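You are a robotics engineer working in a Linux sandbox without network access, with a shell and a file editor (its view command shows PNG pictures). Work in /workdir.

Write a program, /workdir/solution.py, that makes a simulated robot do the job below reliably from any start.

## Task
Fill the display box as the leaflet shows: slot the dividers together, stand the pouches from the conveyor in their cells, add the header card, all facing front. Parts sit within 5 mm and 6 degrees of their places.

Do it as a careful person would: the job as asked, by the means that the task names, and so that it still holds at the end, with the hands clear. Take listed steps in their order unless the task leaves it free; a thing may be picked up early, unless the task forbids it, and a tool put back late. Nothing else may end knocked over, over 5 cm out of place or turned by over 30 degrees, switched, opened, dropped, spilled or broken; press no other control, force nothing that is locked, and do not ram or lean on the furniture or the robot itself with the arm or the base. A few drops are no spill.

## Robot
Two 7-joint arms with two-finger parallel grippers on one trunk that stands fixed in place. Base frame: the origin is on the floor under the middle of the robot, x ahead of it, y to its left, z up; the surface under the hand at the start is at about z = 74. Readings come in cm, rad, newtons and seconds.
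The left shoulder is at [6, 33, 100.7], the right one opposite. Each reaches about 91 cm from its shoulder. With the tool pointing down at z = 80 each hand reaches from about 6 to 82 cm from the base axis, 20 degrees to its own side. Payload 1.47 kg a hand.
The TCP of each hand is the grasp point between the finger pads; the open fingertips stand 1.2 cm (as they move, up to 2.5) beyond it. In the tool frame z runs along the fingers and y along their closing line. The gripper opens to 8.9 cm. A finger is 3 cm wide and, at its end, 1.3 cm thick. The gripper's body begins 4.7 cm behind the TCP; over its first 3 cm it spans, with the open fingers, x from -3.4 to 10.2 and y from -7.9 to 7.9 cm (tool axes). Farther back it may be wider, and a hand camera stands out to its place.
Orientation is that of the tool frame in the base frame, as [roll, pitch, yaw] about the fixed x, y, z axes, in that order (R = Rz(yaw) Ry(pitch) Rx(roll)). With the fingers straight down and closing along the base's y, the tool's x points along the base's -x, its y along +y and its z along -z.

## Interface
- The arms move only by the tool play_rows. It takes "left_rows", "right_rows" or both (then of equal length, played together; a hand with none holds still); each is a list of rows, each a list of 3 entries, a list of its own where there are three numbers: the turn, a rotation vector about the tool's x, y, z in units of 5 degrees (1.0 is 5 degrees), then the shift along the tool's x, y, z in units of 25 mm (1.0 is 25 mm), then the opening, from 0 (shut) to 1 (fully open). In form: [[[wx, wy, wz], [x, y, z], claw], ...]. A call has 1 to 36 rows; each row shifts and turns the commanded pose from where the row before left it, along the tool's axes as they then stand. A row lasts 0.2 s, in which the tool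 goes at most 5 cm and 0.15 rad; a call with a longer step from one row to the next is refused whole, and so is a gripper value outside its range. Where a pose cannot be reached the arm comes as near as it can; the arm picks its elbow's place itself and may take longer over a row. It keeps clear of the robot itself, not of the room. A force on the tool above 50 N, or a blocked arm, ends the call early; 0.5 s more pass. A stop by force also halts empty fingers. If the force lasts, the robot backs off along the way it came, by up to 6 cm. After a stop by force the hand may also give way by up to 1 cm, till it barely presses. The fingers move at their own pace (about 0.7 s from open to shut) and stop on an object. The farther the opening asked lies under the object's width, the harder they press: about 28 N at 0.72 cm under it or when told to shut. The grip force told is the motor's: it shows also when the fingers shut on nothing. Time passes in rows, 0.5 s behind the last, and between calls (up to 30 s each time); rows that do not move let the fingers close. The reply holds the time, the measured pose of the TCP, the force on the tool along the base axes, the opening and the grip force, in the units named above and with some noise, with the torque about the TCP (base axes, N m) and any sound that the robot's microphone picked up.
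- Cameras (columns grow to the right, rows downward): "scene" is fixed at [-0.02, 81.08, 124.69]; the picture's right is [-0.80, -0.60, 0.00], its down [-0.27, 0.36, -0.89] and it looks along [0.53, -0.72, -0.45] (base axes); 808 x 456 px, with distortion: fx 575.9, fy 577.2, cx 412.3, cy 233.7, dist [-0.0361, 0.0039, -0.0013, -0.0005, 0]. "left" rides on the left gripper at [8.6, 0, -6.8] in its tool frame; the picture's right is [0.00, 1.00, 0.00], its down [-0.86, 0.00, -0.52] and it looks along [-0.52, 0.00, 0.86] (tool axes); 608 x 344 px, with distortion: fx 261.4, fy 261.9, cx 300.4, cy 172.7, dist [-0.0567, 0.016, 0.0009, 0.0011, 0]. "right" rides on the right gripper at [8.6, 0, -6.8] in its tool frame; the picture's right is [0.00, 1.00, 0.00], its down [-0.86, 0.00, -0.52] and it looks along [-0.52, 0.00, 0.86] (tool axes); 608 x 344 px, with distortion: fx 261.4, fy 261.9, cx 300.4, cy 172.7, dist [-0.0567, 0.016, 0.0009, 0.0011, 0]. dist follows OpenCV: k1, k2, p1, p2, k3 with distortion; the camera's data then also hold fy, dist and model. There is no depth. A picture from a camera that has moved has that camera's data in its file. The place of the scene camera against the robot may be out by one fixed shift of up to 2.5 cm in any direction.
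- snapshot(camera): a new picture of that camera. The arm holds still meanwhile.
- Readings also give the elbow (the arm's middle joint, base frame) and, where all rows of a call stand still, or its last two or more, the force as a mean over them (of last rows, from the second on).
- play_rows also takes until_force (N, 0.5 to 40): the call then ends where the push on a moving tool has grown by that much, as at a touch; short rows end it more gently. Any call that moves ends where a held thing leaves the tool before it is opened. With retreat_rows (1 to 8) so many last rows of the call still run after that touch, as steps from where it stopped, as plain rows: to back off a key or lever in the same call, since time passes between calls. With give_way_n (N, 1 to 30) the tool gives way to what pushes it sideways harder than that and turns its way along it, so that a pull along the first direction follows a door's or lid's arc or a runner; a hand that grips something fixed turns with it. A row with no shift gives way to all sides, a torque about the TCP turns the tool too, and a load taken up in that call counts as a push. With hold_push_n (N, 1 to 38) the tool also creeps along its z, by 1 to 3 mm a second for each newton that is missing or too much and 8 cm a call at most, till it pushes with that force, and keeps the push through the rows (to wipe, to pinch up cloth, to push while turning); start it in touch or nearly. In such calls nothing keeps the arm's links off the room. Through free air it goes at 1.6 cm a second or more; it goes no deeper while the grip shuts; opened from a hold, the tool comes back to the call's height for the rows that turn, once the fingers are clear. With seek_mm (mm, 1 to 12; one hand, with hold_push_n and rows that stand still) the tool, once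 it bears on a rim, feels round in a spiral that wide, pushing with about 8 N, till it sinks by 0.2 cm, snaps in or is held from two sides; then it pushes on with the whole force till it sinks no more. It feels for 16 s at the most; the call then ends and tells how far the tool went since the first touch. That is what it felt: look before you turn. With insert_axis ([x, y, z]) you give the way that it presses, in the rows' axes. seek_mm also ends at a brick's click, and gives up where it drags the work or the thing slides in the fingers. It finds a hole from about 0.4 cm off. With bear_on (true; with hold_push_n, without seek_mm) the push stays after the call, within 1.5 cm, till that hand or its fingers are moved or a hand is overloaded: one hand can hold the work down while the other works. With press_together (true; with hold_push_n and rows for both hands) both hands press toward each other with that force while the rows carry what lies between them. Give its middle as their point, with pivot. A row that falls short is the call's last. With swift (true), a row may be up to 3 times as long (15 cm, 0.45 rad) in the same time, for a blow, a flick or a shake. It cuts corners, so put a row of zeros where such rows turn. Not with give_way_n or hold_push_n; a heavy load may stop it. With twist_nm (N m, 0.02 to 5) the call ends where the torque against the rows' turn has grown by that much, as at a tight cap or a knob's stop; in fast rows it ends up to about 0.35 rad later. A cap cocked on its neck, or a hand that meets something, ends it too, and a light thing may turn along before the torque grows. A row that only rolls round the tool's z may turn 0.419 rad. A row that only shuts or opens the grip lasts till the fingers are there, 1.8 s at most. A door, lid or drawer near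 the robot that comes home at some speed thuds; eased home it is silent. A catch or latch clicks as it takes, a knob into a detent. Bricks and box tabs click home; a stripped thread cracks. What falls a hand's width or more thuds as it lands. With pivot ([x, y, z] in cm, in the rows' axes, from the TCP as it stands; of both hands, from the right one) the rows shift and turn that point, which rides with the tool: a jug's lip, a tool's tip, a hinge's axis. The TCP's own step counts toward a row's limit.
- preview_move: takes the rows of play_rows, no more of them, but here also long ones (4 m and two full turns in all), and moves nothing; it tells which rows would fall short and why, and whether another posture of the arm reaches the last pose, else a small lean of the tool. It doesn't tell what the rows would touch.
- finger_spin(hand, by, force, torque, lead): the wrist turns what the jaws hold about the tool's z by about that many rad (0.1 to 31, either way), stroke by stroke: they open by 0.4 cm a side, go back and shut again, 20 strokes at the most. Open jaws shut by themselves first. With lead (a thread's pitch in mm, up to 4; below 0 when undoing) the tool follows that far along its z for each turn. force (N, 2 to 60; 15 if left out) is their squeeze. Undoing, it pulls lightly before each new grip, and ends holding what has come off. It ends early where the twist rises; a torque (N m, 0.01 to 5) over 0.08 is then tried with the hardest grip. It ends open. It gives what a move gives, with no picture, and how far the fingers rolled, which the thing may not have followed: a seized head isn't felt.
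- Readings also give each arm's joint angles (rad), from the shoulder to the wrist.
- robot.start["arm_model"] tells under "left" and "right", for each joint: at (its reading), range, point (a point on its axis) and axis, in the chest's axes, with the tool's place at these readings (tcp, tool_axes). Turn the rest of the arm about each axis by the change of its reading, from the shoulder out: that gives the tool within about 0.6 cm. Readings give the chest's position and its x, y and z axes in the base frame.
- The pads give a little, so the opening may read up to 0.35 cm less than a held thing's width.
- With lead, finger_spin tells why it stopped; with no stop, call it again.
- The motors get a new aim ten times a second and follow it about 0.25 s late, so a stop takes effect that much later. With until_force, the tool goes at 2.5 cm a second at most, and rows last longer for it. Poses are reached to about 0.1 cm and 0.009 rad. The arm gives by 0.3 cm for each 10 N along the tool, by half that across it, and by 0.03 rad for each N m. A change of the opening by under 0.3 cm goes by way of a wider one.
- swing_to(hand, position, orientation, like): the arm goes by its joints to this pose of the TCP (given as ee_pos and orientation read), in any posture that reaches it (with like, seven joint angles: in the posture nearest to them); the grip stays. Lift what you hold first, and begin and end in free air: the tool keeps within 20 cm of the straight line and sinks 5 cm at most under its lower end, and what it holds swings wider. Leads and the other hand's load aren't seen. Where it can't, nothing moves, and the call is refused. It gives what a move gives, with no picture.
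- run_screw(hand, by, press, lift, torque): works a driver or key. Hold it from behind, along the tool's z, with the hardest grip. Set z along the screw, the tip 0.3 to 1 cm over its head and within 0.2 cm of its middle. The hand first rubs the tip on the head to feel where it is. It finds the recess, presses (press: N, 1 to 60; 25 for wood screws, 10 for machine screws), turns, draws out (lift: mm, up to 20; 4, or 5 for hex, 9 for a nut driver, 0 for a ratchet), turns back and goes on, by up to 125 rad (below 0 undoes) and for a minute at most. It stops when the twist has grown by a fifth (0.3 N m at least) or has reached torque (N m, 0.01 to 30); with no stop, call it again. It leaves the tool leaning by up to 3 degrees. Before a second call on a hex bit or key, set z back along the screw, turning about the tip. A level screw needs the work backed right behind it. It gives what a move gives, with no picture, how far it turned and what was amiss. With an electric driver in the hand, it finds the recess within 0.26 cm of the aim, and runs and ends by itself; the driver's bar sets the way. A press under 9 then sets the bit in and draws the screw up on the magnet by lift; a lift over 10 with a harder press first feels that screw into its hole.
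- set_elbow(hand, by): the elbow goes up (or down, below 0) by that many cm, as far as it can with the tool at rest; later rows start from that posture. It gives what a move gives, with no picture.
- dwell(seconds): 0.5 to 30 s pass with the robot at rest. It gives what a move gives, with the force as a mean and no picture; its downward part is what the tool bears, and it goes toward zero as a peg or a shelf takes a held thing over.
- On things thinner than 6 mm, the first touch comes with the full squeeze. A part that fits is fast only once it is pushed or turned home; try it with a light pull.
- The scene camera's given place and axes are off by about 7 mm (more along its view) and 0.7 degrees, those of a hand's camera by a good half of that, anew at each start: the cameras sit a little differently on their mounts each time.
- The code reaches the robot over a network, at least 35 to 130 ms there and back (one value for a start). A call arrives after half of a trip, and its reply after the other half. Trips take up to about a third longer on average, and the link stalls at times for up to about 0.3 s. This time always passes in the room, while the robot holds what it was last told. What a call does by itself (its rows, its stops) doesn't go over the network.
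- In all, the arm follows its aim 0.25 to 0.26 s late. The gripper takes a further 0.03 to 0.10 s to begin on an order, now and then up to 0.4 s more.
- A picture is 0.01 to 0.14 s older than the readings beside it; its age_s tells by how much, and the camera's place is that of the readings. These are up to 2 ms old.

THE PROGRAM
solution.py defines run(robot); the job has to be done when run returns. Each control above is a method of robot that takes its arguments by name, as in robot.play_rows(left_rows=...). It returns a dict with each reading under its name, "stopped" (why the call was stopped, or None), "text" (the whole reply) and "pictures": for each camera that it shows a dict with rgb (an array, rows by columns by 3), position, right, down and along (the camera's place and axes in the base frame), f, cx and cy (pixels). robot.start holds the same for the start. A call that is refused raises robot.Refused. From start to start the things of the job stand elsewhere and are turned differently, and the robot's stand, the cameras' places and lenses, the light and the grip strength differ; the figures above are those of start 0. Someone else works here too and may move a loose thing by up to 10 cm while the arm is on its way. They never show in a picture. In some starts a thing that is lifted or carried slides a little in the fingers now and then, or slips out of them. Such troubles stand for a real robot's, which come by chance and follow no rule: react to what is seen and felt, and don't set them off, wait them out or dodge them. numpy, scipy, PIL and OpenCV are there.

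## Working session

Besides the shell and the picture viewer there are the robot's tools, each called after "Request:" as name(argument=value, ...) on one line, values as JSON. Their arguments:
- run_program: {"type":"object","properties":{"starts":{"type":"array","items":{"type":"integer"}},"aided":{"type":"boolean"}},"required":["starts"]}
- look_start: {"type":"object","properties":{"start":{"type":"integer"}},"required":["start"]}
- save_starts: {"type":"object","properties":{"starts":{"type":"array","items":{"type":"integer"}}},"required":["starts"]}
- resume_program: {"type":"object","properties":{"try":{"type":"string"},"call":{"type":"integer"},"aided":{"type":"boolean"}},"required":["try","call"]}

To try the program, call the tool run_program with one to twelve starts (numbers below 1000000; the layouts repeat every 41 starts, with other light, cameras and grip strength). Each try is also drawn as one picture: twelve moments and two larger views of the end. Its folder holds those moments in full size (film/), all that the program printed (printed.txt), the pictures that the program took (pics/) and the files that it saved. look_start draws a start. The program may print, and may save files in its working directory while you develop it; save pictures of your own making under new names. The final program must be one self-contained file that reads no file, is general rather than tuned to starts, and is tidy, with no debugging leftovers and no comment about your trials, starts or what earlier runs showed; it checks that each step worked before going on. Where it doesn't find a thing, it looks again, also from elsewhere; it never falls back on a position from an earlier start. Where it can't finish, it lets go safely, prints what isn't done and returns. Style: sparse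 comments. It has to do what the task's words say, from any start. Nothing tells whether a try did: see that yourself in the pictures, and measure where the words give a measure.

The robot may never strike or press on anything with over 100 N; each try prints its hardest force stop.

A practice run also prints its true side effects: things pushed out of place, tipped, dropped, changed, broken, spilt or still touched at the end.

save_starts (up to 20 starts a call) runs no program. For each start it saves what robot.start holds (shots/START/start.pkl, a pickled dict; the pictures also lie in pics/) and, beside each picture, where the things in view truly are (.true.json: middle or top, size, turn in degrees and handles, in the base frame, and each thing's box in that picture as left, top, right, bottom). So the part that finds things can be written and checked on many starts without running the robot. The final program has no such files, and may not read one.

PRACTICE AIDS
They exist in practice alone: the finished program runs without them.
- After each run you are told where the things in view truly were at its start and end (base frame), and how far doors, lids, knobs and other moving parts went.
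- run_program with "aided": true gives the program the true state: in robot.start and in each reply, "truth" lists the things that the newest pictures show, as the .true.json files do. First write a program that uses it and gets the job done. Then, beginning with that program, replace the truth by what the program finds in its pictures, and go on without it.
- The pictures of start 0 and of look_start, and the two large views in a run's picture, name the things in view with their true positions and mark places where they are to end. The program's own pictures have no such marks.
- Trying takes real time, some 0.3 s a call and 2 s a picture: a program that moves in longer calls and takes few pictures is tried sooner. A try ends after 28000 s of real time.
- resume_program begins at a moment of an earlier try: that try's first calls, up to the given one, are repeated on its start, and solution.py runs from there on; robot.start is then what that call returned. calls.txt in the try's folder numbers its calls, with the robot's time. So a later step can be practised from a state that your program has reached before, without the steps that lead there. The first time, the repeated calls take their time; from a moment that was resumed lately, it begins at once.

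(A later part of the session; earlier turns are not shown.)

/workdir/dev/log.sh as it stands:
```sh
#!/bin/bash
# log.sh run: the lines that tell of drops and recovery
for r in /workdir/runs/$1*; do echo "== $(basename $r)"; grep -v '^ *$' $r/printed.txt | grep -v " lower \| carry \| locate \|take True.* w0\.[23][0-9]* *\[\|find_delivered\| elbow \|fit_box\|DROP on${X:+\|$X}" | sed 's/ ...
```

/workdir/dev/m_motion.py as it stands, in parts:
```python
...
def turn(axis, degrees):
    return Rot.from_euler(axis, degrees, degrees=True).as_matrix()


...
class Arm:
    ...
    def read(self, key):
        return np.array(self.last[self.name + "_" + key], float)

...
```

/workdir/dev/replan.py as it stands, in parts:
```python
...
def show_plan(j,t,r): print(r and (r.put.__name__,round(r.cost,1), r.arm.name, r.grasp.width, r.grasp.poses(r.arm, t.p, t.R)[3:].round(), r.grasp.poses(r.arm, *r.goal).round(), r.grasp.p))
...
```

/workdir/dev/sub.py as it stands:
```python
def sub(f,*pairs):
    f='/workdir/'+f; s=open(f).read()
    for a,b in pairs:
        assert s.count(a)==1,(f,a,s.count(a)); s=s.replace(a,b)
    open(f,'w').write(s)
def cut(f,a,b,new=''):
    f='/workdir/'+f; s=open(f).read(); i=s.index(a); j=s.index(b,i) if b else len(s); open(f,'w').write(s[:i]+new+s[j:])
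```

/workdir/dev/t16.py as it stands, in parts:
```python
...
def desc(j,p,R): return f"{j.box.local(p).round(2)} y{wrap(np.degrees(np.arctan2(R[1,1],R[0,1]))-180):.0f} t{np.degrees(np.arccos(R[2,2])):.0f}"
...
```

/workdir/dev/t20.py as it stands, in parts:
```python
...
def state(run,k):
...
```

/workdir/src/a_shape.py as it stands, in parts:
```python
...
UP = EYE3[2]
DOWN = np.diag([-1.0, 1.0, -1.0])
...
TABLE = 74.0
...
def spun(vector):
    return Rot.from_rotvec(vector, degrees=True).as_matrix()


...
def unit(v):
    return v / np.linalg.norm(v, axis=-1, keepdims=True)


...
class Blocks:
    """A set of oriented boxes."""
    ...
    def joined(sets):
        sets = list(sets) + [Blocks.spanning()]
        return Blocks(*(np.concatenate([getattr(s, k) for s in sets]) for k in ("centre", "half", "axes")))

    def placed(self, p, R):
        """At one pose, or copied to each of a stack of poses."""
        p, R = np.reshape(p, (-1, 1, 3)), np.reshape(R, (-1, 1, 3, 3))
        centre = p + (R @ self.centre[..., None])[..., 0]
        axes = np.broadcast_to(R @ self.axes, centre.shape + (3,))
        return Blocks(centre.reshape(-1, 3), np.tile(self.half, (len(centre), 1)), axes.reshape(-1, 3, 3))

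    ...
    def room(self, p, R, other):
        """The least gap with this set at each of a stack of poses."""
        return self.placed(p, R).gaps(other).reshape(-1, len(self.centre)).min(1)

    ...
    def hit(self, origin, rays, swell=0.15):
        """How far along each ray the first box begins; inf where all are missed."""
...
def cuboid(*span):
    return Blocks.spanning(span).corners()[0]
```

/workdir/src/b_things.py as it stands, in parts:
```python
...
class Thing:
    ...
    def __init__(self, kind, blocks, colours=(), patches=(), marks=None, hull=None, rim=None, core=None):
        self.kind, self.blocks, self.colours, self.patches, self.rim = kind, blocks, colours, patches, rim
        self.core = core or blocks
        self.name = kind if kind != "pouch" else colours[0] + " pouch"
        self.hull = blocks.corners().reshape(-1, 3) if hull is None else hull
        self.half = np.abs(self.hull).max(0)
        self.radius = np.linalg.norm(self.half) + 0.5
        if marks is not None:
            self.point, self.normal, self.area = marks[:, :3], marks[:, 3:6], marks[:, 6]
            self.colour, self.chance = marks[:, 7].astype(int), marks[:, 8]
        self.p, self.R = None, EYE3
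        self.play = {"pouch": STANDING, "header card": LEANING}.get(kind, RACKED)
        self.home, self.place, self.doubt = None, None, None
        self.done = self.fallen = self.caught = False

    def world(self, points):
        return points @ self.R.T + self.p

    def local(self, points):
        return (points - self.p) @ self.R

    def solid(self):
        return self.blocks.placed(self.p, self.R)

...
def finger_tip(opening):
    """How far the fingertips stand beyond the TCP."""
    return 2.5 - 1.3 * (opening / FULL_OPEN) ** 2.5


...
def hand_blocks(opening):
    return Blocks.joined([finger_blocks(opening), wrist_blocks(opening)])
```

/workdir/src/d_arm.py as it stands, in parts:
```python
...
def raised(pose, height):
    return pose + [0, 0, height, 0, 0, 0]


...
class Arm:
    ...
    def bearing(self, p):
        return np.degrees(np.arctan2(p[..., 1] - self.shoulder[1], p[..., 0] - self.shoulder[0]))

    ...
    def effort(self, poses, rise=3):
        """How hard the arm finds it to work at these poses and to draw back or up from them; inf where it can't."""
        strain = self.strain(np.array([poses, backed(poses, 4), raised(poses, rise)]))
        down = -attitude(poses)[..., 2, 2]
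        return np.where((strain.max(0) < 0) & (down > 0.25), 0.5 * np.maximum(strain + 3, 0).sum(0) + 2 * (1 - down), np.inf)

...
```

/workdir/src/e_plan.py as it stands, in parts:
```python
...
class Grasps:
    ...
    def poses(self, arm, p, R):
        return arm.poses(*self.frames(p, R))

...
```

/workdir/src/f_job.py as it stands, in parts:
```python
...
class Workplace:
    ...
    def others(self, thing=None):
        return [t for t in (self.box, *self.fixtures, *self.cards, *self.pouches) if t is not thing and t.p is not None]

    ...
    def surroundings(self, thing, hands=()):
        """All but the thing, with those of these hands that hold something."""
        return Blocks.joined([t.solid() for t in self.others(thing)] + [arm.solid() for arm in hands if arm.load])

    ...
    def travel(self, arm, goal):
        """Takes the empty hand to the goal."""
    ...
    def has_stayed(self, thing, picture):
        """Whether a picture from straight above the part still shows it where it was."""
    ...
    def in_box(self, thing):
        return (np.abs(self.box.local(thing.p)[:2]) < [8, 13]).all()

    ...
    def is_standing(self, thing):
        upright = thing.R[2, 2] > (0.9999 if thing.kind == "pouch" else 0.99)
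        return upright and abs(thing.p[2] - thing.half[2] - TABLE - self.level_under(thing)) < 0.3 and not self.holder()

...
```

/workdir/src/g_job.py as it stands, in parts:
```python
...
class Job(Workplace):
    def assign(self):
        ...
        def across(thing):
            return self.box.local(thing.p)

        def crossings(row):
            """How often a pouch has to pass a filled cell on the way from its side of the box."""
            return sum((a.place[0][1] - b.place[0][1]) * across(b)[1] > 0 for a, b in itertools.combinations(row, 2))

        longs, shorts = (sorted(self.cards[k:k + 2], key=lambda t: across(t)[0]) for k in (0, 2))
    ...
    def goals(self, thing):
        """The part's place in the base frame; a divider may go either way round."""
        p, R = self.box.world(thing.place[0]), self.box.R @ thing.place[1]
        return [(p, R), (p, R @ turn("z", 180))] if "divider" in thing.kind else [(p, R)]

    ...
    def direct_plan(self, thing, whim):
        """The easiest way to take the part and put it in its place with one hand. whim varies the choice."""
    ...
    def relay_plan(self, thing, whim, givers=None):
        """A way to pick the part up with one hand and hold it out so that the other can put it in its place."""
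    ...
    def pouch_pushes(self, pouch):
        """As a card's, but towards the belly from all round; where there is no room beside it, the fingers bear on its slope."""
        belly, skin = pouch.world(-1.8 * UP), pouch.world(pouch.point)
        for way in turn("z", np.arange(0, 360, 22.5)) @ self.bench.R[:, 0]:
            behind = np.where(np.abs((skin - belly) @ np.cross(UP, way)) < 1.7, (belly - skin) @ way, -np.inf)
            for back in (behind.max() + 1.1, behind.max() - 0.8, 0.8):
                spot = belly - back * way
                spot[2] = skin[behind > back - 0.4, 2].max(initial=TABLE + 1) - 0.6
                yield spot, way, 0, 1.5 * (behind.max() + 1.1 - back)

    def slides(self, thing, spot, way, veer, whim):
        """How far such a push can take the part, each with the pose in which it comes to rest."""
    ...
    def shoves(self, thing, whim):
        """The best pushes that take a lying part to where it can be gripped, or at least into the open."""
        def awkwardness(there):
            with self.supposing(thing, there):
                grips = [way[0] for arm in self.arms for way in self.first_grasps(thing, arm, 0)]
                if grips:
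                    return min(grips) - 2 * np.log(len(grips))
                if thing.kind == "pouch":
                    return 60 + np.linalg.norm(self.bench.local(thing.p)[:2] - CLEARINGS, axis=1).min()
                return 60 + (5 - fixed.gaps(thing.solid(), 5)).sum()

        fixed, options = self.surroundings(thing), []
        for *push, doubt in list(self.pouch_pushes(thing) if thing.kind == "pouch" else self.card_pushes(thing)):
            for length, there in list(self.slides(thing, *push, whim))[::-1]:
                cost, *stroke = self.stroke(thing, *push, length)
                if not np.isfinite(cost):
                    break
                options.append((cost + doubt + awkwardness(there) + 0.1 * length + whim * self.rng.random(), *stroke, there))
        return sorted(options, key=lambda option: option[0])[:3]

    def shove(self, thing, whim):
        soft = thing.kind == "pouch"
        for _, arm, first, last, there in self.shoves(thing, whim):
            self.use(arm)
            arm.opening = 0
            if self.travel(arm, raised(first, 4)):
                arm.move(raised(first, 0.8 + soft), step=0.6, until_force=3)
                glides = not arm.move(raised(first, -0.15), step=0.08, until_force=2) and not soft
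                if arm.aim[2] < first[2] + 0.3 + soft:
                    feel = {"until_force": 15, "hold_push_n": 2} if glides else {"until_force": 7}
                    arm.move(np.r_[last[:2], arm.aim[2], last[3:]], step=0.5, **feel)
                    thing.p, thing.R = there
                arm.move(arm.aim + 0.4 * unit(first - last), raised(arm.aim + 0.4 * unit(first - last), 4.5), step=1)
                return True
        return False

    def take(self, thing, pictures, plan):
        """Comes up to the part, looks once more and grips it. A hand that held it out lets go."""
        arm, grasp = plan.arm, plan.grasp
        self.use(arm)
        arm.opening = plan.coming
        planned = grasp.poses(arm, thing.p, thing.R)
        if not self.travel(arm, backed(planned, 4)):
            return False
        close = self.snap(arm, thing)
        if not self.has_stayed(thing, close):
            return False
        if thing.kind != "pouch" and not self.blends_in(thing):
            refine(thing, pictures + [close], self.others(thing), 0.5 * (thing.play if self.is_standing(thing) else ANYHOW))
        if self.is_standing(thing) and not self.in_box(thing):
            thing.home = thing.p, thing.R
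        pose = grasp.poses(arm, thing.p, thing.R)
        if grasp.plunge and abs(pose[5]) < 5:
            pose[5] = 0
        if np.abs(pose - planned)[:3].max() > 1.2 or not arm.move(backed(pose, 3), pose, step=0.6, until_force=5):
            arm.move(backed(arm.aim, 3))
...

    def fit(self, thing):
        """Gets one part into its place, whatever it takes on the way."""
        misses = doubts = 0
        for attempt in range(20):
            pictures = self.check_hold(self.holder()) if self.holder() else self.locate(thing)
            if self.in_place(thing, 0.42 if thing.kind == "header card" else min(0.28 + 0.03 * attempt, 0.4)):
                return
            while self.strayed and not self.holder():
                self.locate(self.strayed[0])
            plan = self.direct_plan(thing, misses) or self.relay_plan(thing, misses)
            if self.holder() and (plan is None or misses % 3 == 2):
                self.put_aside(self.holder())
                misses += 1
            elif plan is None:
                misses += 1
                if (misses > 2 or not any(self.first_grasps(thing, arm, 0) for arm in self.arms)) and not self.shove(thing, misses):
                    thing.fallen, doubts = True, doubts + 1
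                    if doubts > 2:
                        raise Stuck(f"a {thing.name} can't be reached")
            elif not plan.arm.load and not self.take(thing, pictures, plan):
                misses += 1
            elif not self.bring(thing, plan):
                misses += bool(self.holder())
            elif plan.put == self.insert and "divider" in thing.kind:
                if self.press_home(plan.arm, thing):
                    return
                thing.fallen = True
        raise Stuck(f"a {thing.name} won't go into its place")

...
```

View /workdir/dev/v.png

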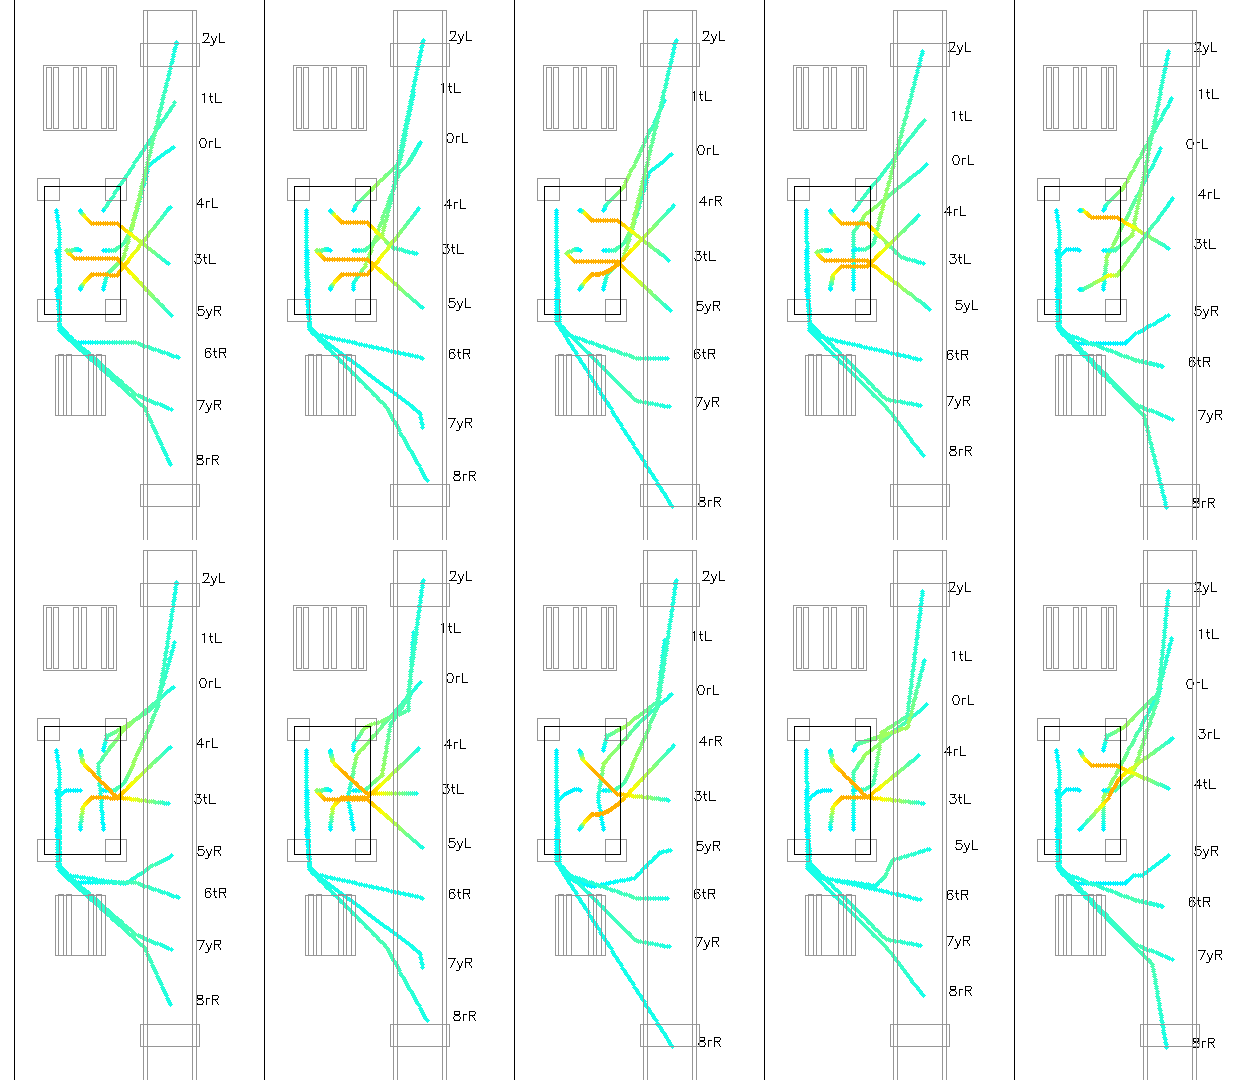

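```bash
cd /workdir && python3 - <<'E'
exec(open('/workdir/dev/sub.py').read())
sub('src/g_job.py',
("""            \"\"\"How often a pouch has to pass a filled cell on the way from its side of the box.\"\"\"
            return sum((a.place[0][1] - b.place[0][1]) * across(b)[1] > 0 for a, b in itertools.combinations(row, 2))
""","""            \"\"\"How often a pouch that comes round the side of the box has to pass a filled cell.\"\"\"
            return sum((a.place[0][1] - b.place[0][1]) * across(b)[1] > 0 and abs(across(b)[1]) > 9
                       for a, b in itertools.combinations(row, 2))
"""))
E
python3 dev/t23.py 032_start1044 032_start1045 032_start1046 032_start1047 041_start2025; cat dev/t20.py; N=60 dev/log.sh 041_start2015 | tail -42
```

```text
032_start1044 length,corridor,front,high,time [361.5  54.    0.   37.4   3.4]
032_start1045 length,corridor,front,high,time [381.2  47.6   0.   48.8   3. ]
032_start1046 length,corridor,front,high,time [365.9  55.4   0.   37.8   3.2]
032_start1047 length,corridor,front,high,time [366.1  42.2   0.   18.5   3. ]
041_start2025 length,corridor,front,high,time [367.9  60.    0.   32.6   3. ]
# t20.py run pic: finds the lost part in pictures pic-1..pic+2, stores the state, and plans
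import sys; A=sys.argv[1:]
__name__='m'; exec(open('/workdir/dev/t16.py').read())
def state(run,k):
    j,W=job_at(run,k); idx=[i for i,t in enumerate(W) if t.p is None][0]; t=W[idx]; f=f'/tmp/st_{run}_{k}.pkl'
    P=[run_pic(run,k+d) for d in (1,2,-1,0)]
    for o in W[1:]:
        if o is not t and j.in_box(o): o.done=True
    if not os.path.exists(f):
        d=run_pic(run,k+1).d['things'][idx]; _,t.p,t.R=j.search(t,P,d[1:])[0]; ok=j.pin_down(t,P,EYE3); pickle.dump((t.p,t.R,ok),open(f,'wb'))
    t.p,t.R,ok=pickle.load(open(f,'rb')); j.grips=1
    for a in j.arms: a.aim=a.rest.copy()
    return j,t,ok
if A:
  for run,k in zip(A[::2],map(int,A[1::2])):
    j,t,ok=state(run,k); print(run,t.name,desc(j,t.p,t.R),ok,'normal',t.R[:,0],'room %.2f'%t.blocks.room(t.p,t.R,j.surroundings(t))[0])
    r=j.direct_plan(t,0) or j.relay_plan(t,0); show_plan(j,t,r); print('  grasps',[len(j.first_grasps(t,a,0)) for a in j.arms])
    for step in range(4):
        if r: break
        t0=time.time(); S=j.shoves(t,0)
        for c,a,f,l,there in S: print('   shove %.1f'%c,a.name,j.box.local(f[:3]).round(1),f[3:].round(),(l-f)[:2].round(1),'->',desc(j,*there),'%.0fs'%(time.time()-t0))
        if not S: break
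        t.p,t.R=S[0][-1]; r=j.direct_plan(t,0) or j.relay_plan(t,0); show_plan(j,t,r)
p99 pin_down True teal [10. 19.9 2.3] y-0 t89 ERR [0.02 0.02 -0.07] dy-0 T89
p99 relay_plan None
p99 corners NONE [[58.25 35.77 91.02 250.51 -3.85 -0.01]
 [62.9 40.38 84.07 179.94 -15. -0. ]] [-0.7 1.05] 0
p99 travel NO left [58.25 35.77 91.02 250.51 -3.85 -0.01] -> [62.9 40.38 84.07 179.94 -15. -0. ]
p99 corners NONE [[58.25 35.77 91.02 250.51 -3.85 -0.01]
 [62.89 31.8 85.08 179.94 -15. -20. ]] [-0.7 1.08] 0
p99 travel NO left [58.25 35.77 91.02 250.51 -3.85 -0.01] -> [62.89 31.8 85.08 179.94 -15. -20. ]
p99 shove False teal [10. 19.9 2.3] y-0 t89 ERR [0.02 0.02 -0.07] dy-0 T89
p101 search 160 [10.3 19.7 2.7] t86 | 88 [9.3 19.9 1.6] t90 TRUE ['[10. 19.9 2.4] y0 T89']
p103 pin_down True teal [10. 19.9 2.4] y-1 t88 ERR [0.03 0.02 -0.04] dy-1 T89
p103 relay_plan None
p103 stroke False stopped in row 6 ( at [10.62 23.51 7.03] [180. -15. 0.] want [10.72 21.7 6.82] F [-2.4 -1.8 2.7]
p103 shove True teal [10. 16.9 2.4] y-1 t88 ERR [0.03 -2.98 -0.04] dy0 T89
p105 confirm NO teal [9.9 18.4 2.3] y-178 t84 ERR [-0.1 -1.53 -0.07] dy-177 T89 [8615.9 0.9]
p105 pin_down False teal [9.9 18.4 2.3] y-178 t84 ERR [-0.1 -1.53 -0.07] dy-177 T89
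p107 search 262 [10. 19.6 2.2] t86 | 181 [10.8 18.6 1.8] t84 TRUE ['[10. 19.9 2.4] y-1 T89']
p109 pin_down True teal [10. 19.9 2.4] y-0 t89 ERR [-0. 0.03 -0.02] dy1 T89
p109 relay_plan None
p109 stroke False stopped in row 6 ( at [10.78 23.86 7.07] [180. -15. -0.] want [10.68 21.7 6.89] F [-1.7 -1.8 2.4]
p109 shove True teal [10. 16.9 2.4] y-0 t89 ERR [-0. -2.97 -0.02] dy1 T89
p111 pin_down True teal [10. 19.9 2.4] y-1 t89 ERR [-0.01 -0.01 0.03] dy0 T89
p111 relay_plan None
p111 stroke False stopped in row 5 ( at [10.54 23.87 6.86] [180. -15. 0.] want [10.66 21.67 6.73] F [-2. 0.1 1.9]
p111 shove True teal [10. 16.9 2.4] y-1 t89 ERR [-0.01 -3.01 0.03] dy-1 T89
p113 confirm NO teal [9.9 18.3 2.1] y-175 t83 ERR [-0.07 -1.57 -0.35] dy-175 T89 [7406.82 0.87]
p113 pin_down False teal [9.9 18.3 2.1] y-175 t83 ERR [-0.07 -1.57 -0.35] dy-175 T89
p115 search 282 [10. 19.6 2.4] t87 | 273 [10. 18.3 2.4] t83 TRUE ['[10. 19.9 2.4] y0 T89']
p117 pin_down True teal [10.1 19.9 2.4] y-1 t89 ERR [0.05 0.04 -0.01] dy-1 T89
p117 relay_plan None
p117 stroke True None at [10.8 20.46 7.38] [180. -15. -20.] want [10.73 20.52 7.33] F [-0.1 0.6 1.5]
p117 shove True teal [10.1 22.9 1.7] y0 t90 ERR [0.15 3.14 -0.67] dy1 T89
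p119 pin_down False teal [10.9 19.4 2.3] y-4 t89 ERR [0.96 -0.4 -0.08] dy-3 T89
p121 search 304 [10.2 19.5 2.5] t90 | 284 [10.1 18.3 2.6] t78 TRUE ['[9.9 19.8 2.4] y-1 T89']
p123 pin_down True teal [10. 19.9 2.4] y-1 t89 ERR [0.07 0.09 0. ] dy-0 T89
p123 relay_plan None
p123 stroke True None at [10.5 20.55 7.4 ] [180. -15. -20.] want [10.63 20.47 7.39] F [-0.6 -0.4 -0.1]
p123 shove True teal [10. 22.9 1.7] y-1 t90 ERR [0.07 2.99 -0.67] dy0 T89
p123 STUCK a teal pouch won't go into its place teal [10. 22.9 1.7] y-1 t90 ERR [0.07 2.99 -0.67] dy0 T89
Stopped: a teal pouch won't go into its place
Not in place: header card, teal pouch, teal pouch, teal pouch, yellow pouch, yellow pouch, yellow pouch, red pouch, red pouch
p123 END cpu 468
```

View /workdir/dev/v.png

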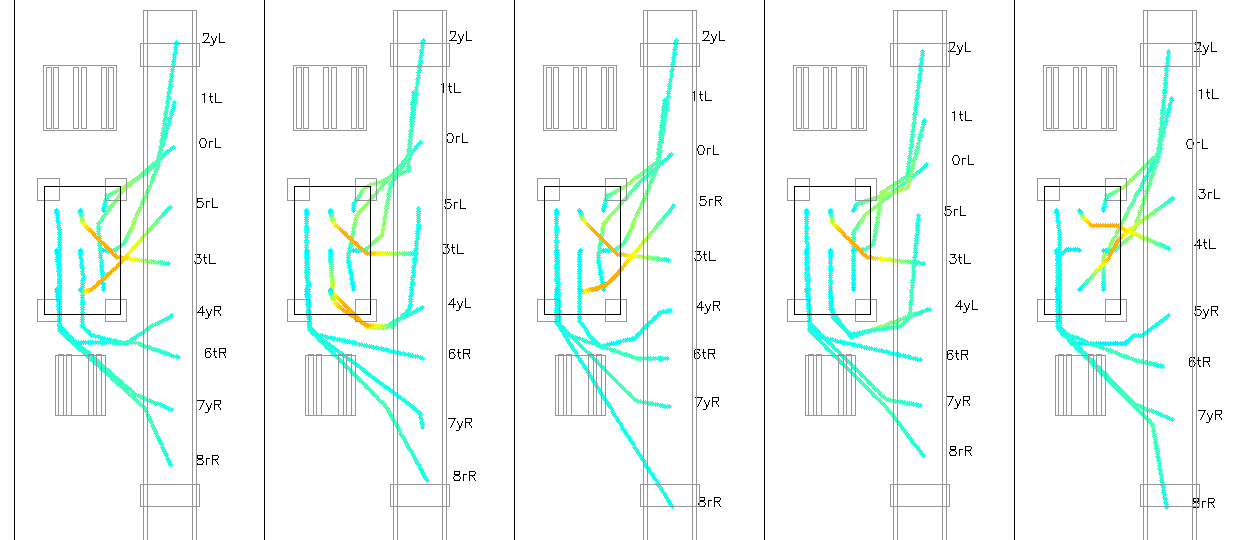

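```bash
cd /workdir && python3 - <<'E'
exec(open('/workdir/dev/sub.py').read())
sub('src/g_job.py',
("""            \"\"\"How often a pouch that comes round the side of the box has to pass a filled cell.\"\"\"
            return sum((a.place[0][1] - b.place[0][1]) * across(b)[1] > 0 and abs(across(b)[1]) > 9
                       for a, b in itertools.combinations(row, 2))
""","""            \"\"\"How often a pouch that comes round the side of the box has to pass a filled cell.\"\"\"
            passes = [(a.place[0][1] - b.place[0][1]) * across(b)[1] > 0 for a, b in itertools.combinations(row, 2) if abs(across(b)[1]) > 9]
            return sum(passes) + (row[-1].place[0][1] == 0)
"""),
("""            for back in (behind.max() + 1.1, behind.max() - 0.8, 0.8):
                spot = belly - back * way
                spot[2] = skin[behind > back - 0.4, 2].max(initial=TABLE + 1) - 0.6
                yield spot, way, 0, 1.5 * (behind.max() + 1.1 - back)
""","""            beside = behind.max() + 1.1
            for back, least in ((beside, TABLE + 1), (beside, belly[2] + 0.4), (beside - 1.9, TABLE + 1), (0.8, TABLE + 1)):
                spot = belly - back * way
                spot[2] = skin[behind > back - 0.4, 2].max(initial=least) - 0.6
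                yield spot, way, 0, 1.5 * (beside - back) + 0.5 * (least - TABLE - 1)
"""),
("""            for length, there in list(self.slides(thing, *push, whim))[::-1]:
""","""            doubt += 25 * sum(np.linalg.norm(p - thing.p) < 1.2 and way @ push[1] > 0.9 for p, way in thing.pushes)
            for length, there in list(self.slides(thing, *push, whim))[::-1]:
"""),
("""            if self.travel(arm, raised(first, 4)):
""","""            if self.travel(arm, raised(first, 4)):
                thing.pushes.append((thing.p, unit((last - first)[:3])))
"""))
sub('src/b_things.py',("        self.home, self.place, self.doubt = None, None, None\n","        self.home, self.place, self.doubt, self.pushes = None, None, None, []\n"))
E
python3 dev/t20.py 041_start2015 101
```

```text
041_start2015 teal pouch [10.04 19.93  2.36] y-1 t88 True normal [ 0.7   0.03 -0.71] room -0.91
None
  grasps [0, 0]
   shove 89.7 left [10.7 16.8  7.1] [180. -15. -20.] [0.  3.7] -> [10.04 22.93  1.73] y0 t90 5s
None
   shove 87.1 left [10.7 17.7  5.9] [180. -15. -20.] [0.  3.2] -> [10.04 25.43  1.73] y0 t90 4s
   shove 88.0 left [10.7 17.7  5.9] [180. -15. -20.] [0.  5.2] -> [10.05 27.43  1.73] y0 t90 4s
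   shove 88.9 left [10.7 19.   5.6] [180. -15.   0.] [0.  3.2] -> [10.04 25.43  1.73] y0 t90 4s
None
   shove 86.4 left [10.7 19.4  5.6] [180. -15.   0.] [0.  2.7] -> [10.05 27.43  1.73] y0 t90 5s
   shove 87.5 left [10.7 19.4  5.6] [180. -15.   0.] [0.  4.7] -> [10.05 29.43  1.73] y0 t90 5s
   shove 87.6 left [10.7 19.4  5.6] [180. -15.   0.] [0.  6.7] -> [10.05 31.43  1.73] y0 t90 5s
None
   shove 87.3 left [10.7 21.4  5.6] [180. -15.   0.] [0.  2.7] -> [10.05 29.43  1.73] y0 t90 5s
   shove 87.4 left [10.7 21.4  5.6] [180. -15.   0.] [0.  4.7] -> [10.05 31.43  1.73] y0 t90 5s
   shove 90.5 left [10.7 23.5  5.6] [180. -15.   0.] [0.  2.7] -> [10.05 29.43  1.73] y0 t90 5s
None
```

```bash
cd /workdir && cat > dev/t24.py <<'E'
import sys; sys.argv=sys.argv[:1]
exec(open('/workdir/dev/t20.py').read())
j,t,ok=state('041_start2015',101)
fixed=j.surroundings(t); hand=hand_blocks(0); loose=Blocks.joined(o.solid() for o in j.others(t) if o is not j.bench)
h=j.cards[4]; print('header',j.box.local(h.p),h.R[:,2])
for spot,way,veer,doubt in j.pouch_pushes(t):
    if way[1]>.99:
        print('spot',j.box.local(spot),doubt,[(l,j.box.local(th[0]).round(1)) for l,th in j.slides(t,spot,way,veer,0)])
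        aside=np.cross(UP,way)
        for yaw,forward,lean,offset in itertools.product((0,90,180,270),(0,),(0,-8,8,-15,15,-22,22),(0,-.9,.9)):
            R = spun(forward * aside) @ spun(lean * way) @ np.array([way, aside, UP]).T @ turn("z", yaw) @ DOWN
            tip = cuboid(-1.5, 1.5, -1.3, 1.3, finger_tip(0), finger_tip(0)) @ R.T
            p = spot + offset * aside - tip.mean(0) - ((tip - tip.mean(0)) @ way).max() * way
            floor = spot[2] + 1.6 - fixed.hit(p + tip + 1.6 * UP, -UP, 0).min()
            p[2] = max(floor, spot[2]) - tip[:, 2].min()
            track = p + np.linspace(0, 15, 12)[:, None] * way
            a,b,c=hand.room(p + 2 * way + 0.12 * UP, R, t.core.placed(t.p, t.R))[0], hand.room(track + 0.45 * UP, R, fixed).min(), hand.room(track, R, loose).min()
            if b>-.2 and c>-.2: print('   ',yaw,lean,offset,'bite %.2f fixed %.2f loose %.2f'%(a,b,c), [round(float(arm.effort(arm.poses(track, np.tile(R, (len(track), 1, 1)), arm.bearing(track.mean(0)) + 180)).max()),1) for arm in j.arms])
E
python3 dev/t24.py
```

```text
header [ 5.78 30.47  9.8 ] [ 0.04 -0.    1.  ]
spot [10.07 13.3   0.4 ] 0.0 [(np.float64(30.0), array([10.1, 49.9,  1.7])), (np.float64(25.5), array([10.1, 45.4,  2.4])), (np.float64(21.0), array([10. , 40.9,  2.4])), (np.float64(16.5), array([10. , 36.4,  2.4])), (np.float64(12.0), array([10. , 31.9,  2.4])), (np.float64(7.5), array([10. , 27.4,  1.7])), (np.float64(3.0), array([10. , 22.9,  1.7]))]
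spot [10.07 13.3   2.11] 0.85262185969885 [(np.float64(30.0), array([10.1, 49.9,  1.7])), (np.float64(25.5), array([10.1, 45.4,  2.4])), (np.float64(21.0), array([10. , 40.9,  2.4])), (np.float64(16.5), array([10. , 36.4,  2.4])), (np.float64(12.0), array([10. , 31.9,  2.4])), (np.float64(7.5), array([10. , 27.4,  1.7])), (np.float64(3.0), array([10. , 22.9,  1.7]))]
spot [10.07 15.2   3.89] 2.8499999999999996 [(np.float64(30.0), array([10.1, 49.9,  1.7])), (np.float64(25.5), array([10.1, 45.4,  2.4])), (np.float64(21.0), array([10. , 40.9,  2.4])), (np.float64(16.5), array([10. , 36.4,  2.4])), (np.float64(12.0), array([10. , 31.9,  2.4])), (np.float64(7.5), array([10. , 27.4,  1.7])), (np.float64(3.0), array([10. , 22.9,  1.7]))]
spot [10.07 17.33  4.  ] 6.053490439605742 [(np.float64(30.0), array([10.1, 49.9,  1.7])), (np.float64(25.5), array([10.1, 45.4,  2.4])), (np.float64(21.0), array([10. , 40.9,  2.4])), (np.float64(16.5), array([10. , 36.4,  2.4])), (np.float64(12.0), array([10. , 31.9,  2.4])), (np.float64(7.5), array([10. , 27.4,  1.7])), (np.float64(3.0), array([10. , 22.9,  1.7]))]
```

```bash
cd /workdir && sed -i 's/if b>-.2 and c>-.2: print/if b>-.55 and c>-.55 and doubt<1 and offset==0 or b>0: print/' dev/t24.py && sed -i "s/,\[(l,j.box.local(th\[0\]).round(1)) for l,th in j.slides(t,spot,way,veer,0)\])/)/; s/(0,-.9,.9)/(0,-.4,.4,-.9,.9)/" dev/t24.py && python3 dev/t24.py
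```

```text
header [ 5.78 30.47  9.8 ] [ 0.04 -0.    1.  ]
spot [10.07 13.3   0.4 ] 0.0
spot [10.07 13.3   2.11] 0.85262185969885
spot [10.07 15.2   3.89] 2.8499999999999996
spot [10.07 17.33  4.  ] 6.053490439605742
```

```bash
cd /workdir && sed -i 's/itertools.product((0,90,180,270),(0,),/itertools.product((0,90,180,270),(0,-20,-30),/; s/if b>-.55 and c>-.55 and doubt<1 and offset==0 or b>0: print(.   .,yaw,/if b>0: print("   ",forward,yaw,/' dev/t24.py && python3 dev/t24.py | head -50
```

```text
header [ 5.78 30.47  9.8 ] [ 0.04 -0.    1.  ]
spot [10.07 13.3   0.4 ] 0.0
spot [10.07 13.3   2.11] 0.85262185969885
spot [10.07 15.2   3.89] 2.8499999999999996
spot [10.07 17.33  4.  ] 6.053490439605742
```

```bash
cd /workdir && cat >> dev/t24.py <<'E'
spot,way,_,_=[q for q in j.pouch_pushes(t) if q[1][1]>.99][1]; aside=np.cross(UP,way)
print([ (o.name,j.box.local(o.p).round(0)) for o in j.pouches])
for yaw,forward,lean,offset in itertools.product((0,90,180,270),(0,-20),(15,-15),(0,)):
    R = spun(forward * aside) @ spun(lean * way) @ np.array([way, aside, UP]).T @ turn("z", yaw) @ DOWN
    if R[0,2]>0: continue
    tip = cuboid(-1.5, 1.5, -1.3, 1.3, finger_tip(0), finger_tip(0)) @ R.T
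    p = spot + offset * aside - tip.mean(0) - ((tip - tip.mean(0)) @ way).max() * way
    p[2] = spot[2] - tip[:, 2].min(); track = p + np.linspace(0, 15, 12)[:, None] * way
    print(yaw,forward,lean,[(o.name[:6],hand.room(track+.45*UP,R,o.solid()).min().round(1),hand.room(track+.45*UP,R,o.solid()).argmin()) for o in j.others(t) if hand.room(track+.45*UP,R,o.solid()).min()<.6])
E
python3 dev/t24.py | tail -9 | sed 's/np.float64//g; s/np.int64//g; s/array//g'
```

```text
[('teal pouch', ([15., -0., 11.])), ('teal pouch', ([10., 20.,  2.])), ('teal pouch', ([ 18., -23.,  11.])), ('yellow pouch', ([ 16., -13.,  11.])), ('yellow pouch', ([ 17., -32.,  11.])), ('yellow pouch', ([18., 38., 11.])), ('red pouch', ([ 5., -8.,  6.])), ('red pouch', ([19.,  9., 11.])), ('red pouch', ([ 18., -47.,  11.]))]
0 0 15 [('box', (0.3), (0)), ('bench', (-0.2), (0)), ('teal p', (-0.1), (0)), ('red po', (-3.1), (0))]
0 -20 15 [('box', (0.3), (0)), ('bench', (-0.5), (0)), ('teal p', (-3.5), (0)), ('red po', (-3.5), (5))]
90 0 15 [('bench', (0.3), (0)), ('red po', (-3.6), (0))]
90 -20 15 [('bench', (-0.2), (0)), ('red po', (-4.9), (0))]
180 0 15 [('box', (0.3), (0)), ('bench', (-0.2), (0)), ('red po', (-3.1), (0))]
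180 -20 15 [('box', (0.3), (0)), ('bench', (-0.5), (0)), ('red po', (-3.5), (5))]
270 0 15 [('bench', (0.3), (0)), ('header', (-4.3), (6)), ('red po', (-3.6), (0))]
270 -20 15 [('bench', (-0.2), (0)), ('header', (-4.3), (9)), ('red po', (-3.9), (4))]
```

```bash
cd /workdir && python3 - <<'E'
exec(open('/workdir/dev/sub.py').read())
sub('src/g_job.py',
("""    def fit(self, thing):
""","""    def postpone(self, thing):
        \"\"\"Leaves a pouch that lies beside the box till the belt is clear: it trades places with one of its flavour.\"\"\"
        waiting = [t for t in self.pouches if t.name == thing.name and t is not thing and self.is_standing(t) and not self.in_box(t)]
        if not waiting or (np.abs(self.box.local(thing.world(thing.hull))[:, :2]) < [7.5, 12.5]).all(1).any():
            return False
        spare = min(waiting, key=lambda t: t.place[0][0])
        thing.p, thing.R, thing.home, spare.p, spare.R, spare.home = spare.p, spare.R, spare.home, thing.p, thing.R, thing.home
        return True

    def fit(self, thing):
"""),
("""            elif plan is None:
                misses += 1
""","""            elif plan is None and self.postpone(thing):
                misses = 0
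            elif plan is None:
                misses += 1
"""),
("""        if not self.has_stayed(thing, close):
            return False
""","""        if np.linalg.norm(thing.p - thing.missed_at) > 0.6 and not self.has_stayed(thing, close):
            thing.missed_at = thing.p.copy()
            return False
"""))
sub('src/b_things.py',("        self.home, self.place, self.doubt, self.pushes = None, None, None, []\n","        self.home, self.place, self.doubt = None, None, None\n        self.pushes, self.missed_at = [], np.zeros(3)\n"))
E
cat > dev/t25.py <<'E'
import sys; A2=sys.argv[1:]; sys.argv=sys.argv[:1]
exec(open('/workdir/dev/t20.py').read())
for run,k in zip(A2[::2],map(int,A2[1::2])):
    j,t,ok=state(run,k); print(run,desc(j,t.p,t.R),j.direct_plan(t,0) or j.relay_plan(t,0) is not None, j.postpone(t))
    t=[o for o in j.pouches if not j.is_standing(o)][0]
    for o in j.pouches:
        if o.place[0][0]>-1 and o is not t: o.p,o.R=j.goals(o)[0]
    r=j.direct_plan(t,0) or j.relay_plan(t,0); show_plan(j,t,r)
    for step in range(4):
        if r: break
        t0=time.time(); S=j.shoves(t,0)
        for c,a,f,l,there in S: print('   shove %.1f'%c,a.name,j.box.local(f[:3]).round(1),f[3:].round(),(l-f)[:2].round(1),'->',desc(j,*there),'%.0fs'%(time.time()-t0))
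        if not S: break
        t.p,t.R=S[0][-1]; r=j.direct_plan(t,0) or j.relay_plan(t,0); show_plan(j,t,r)
E
ls /tmp/st_*; python3 dev/t25.py 041_start2015 101
```

```text
/tmp/st_031_start11_43.pkl
/tmp/st_031_start13_119.pkl
/tmp/st_031_start14_55.pkl
/tmp/st_041_start2015_101.pkl
041_start2015 [10.04 19.93  2.36] y-1 t88 False True
None
   shove 9.6 left [10.7 13.7  6.6] [ 90.  -0. -15.] [ 0.  26.2] -> [10.05 45.43  2.36] y-1 t88 7s
   shove 10.5 left [10.7 13.7  6.6] [ 90.  -0. -15.] [ 0.  30.7] -> [10.05 49.93  1.73] y0 t90 7s
   shove 12.6 left [10.7 16.   6.8] [180. -15.   0.] [ 0.  26.2] -> [10.05 45.43  2.36] y-1 t88 7s
('offer', np.float64(14.3), 'left', 0.3, array([ 91., -17.,  -0.]), array([ 47.,  35.,  99., 253., -55.,  24.]), array([-1.37, -4.4 ,  5.08]))
```

```bash
cd /workdir && ./build.sh && cat build.sh && head -30 solution.py && grep -n '#' solution.py | cut -c1-170 && grep -n 'open(\|print(\|pickle\|truth' solution.py | cut -c1-140; awk 'length>140' solution.py | wc -l; python3 -m pyflakes solution.py 2>&1 | head
```

```text
#!/bin/bash
# build.sh [extra files]: joins the sources into solution.py
cd /workdir; python3 - "$@" <<'P'
import glob,sys
s='\n\n'.join(open(f).read() for f in sorted(glob.glob('src/[a-z]_*.py')))
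for f in sys.argv[1:]: s+=open(f).read()
open('solution.py','w').write(s); compile(s,'solution.py','exec')
P
"""Fills the display box: dividers, nine pouches, header card. Lengths in cm, angles in degrees."""
import collections
import contextlib
import copy
import functools
import itertools

import cv2
import numpy as np
from scipy.sparse import coo_matrix
from scipy.sparse.csgraph import dijkstra
from scipy.spatial.transform import Rotation as Rot

EYE3 = np.eye(3)
UP = EYE3[2]
DOWN = np.diag([-1.0, 1.0, -1.0])
SIGNS = np.array(list(itertools.product((-1.0, 1.0), repeat=3)))
FLAVOURS = ("teal", "yellow", "red")
TABLE = 74.0
FULL_OPEN = 8.9


def turn(axis, degrees):
    return Rot.from_euler(axis, degrees, degrees=True).as_matrix()


def spun(vector):
    return Rot.from_rotvec(vector, degrees=True).as_matrix()


138:# Parts have their thickness along x (the front looks along -x), their width along y and their top along z.
139:# The box's frame stands on the table under the middle of its cells.
145:# How far a pose may be off along and about a thing's own axes.
332:    glare = (rgb[..., 0] > 250) & (rgb[..., 2] < 245) & (blue > 0.75 * green)  # bright card's red is cut off
357:        hue[(np.abs(hue - 34) < 4) & (saturation < 0.5) & (value < 0.55)] = 30  # card in the shade
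360:        # The second half of the masks is for faces seen so obliquely that their sheen pales them.
695:# A pose is [x, y, z, yaw, tilt, lean]: fingers down, turned by yaw, tilted about the closing line, leant across it.
1424:# The way into each place as (x, y, z, roll) of the part's lower left corner, and the force that ends it.
1425:# The header feels for the back wall, then with that corner for the side wall.
1949:            print("Stopped:", trouble)
1951:    print("Not in place: " + ", ".join(missing) if missing else "The display box is filled.")
2
python3.13: No module named pyflakes
```

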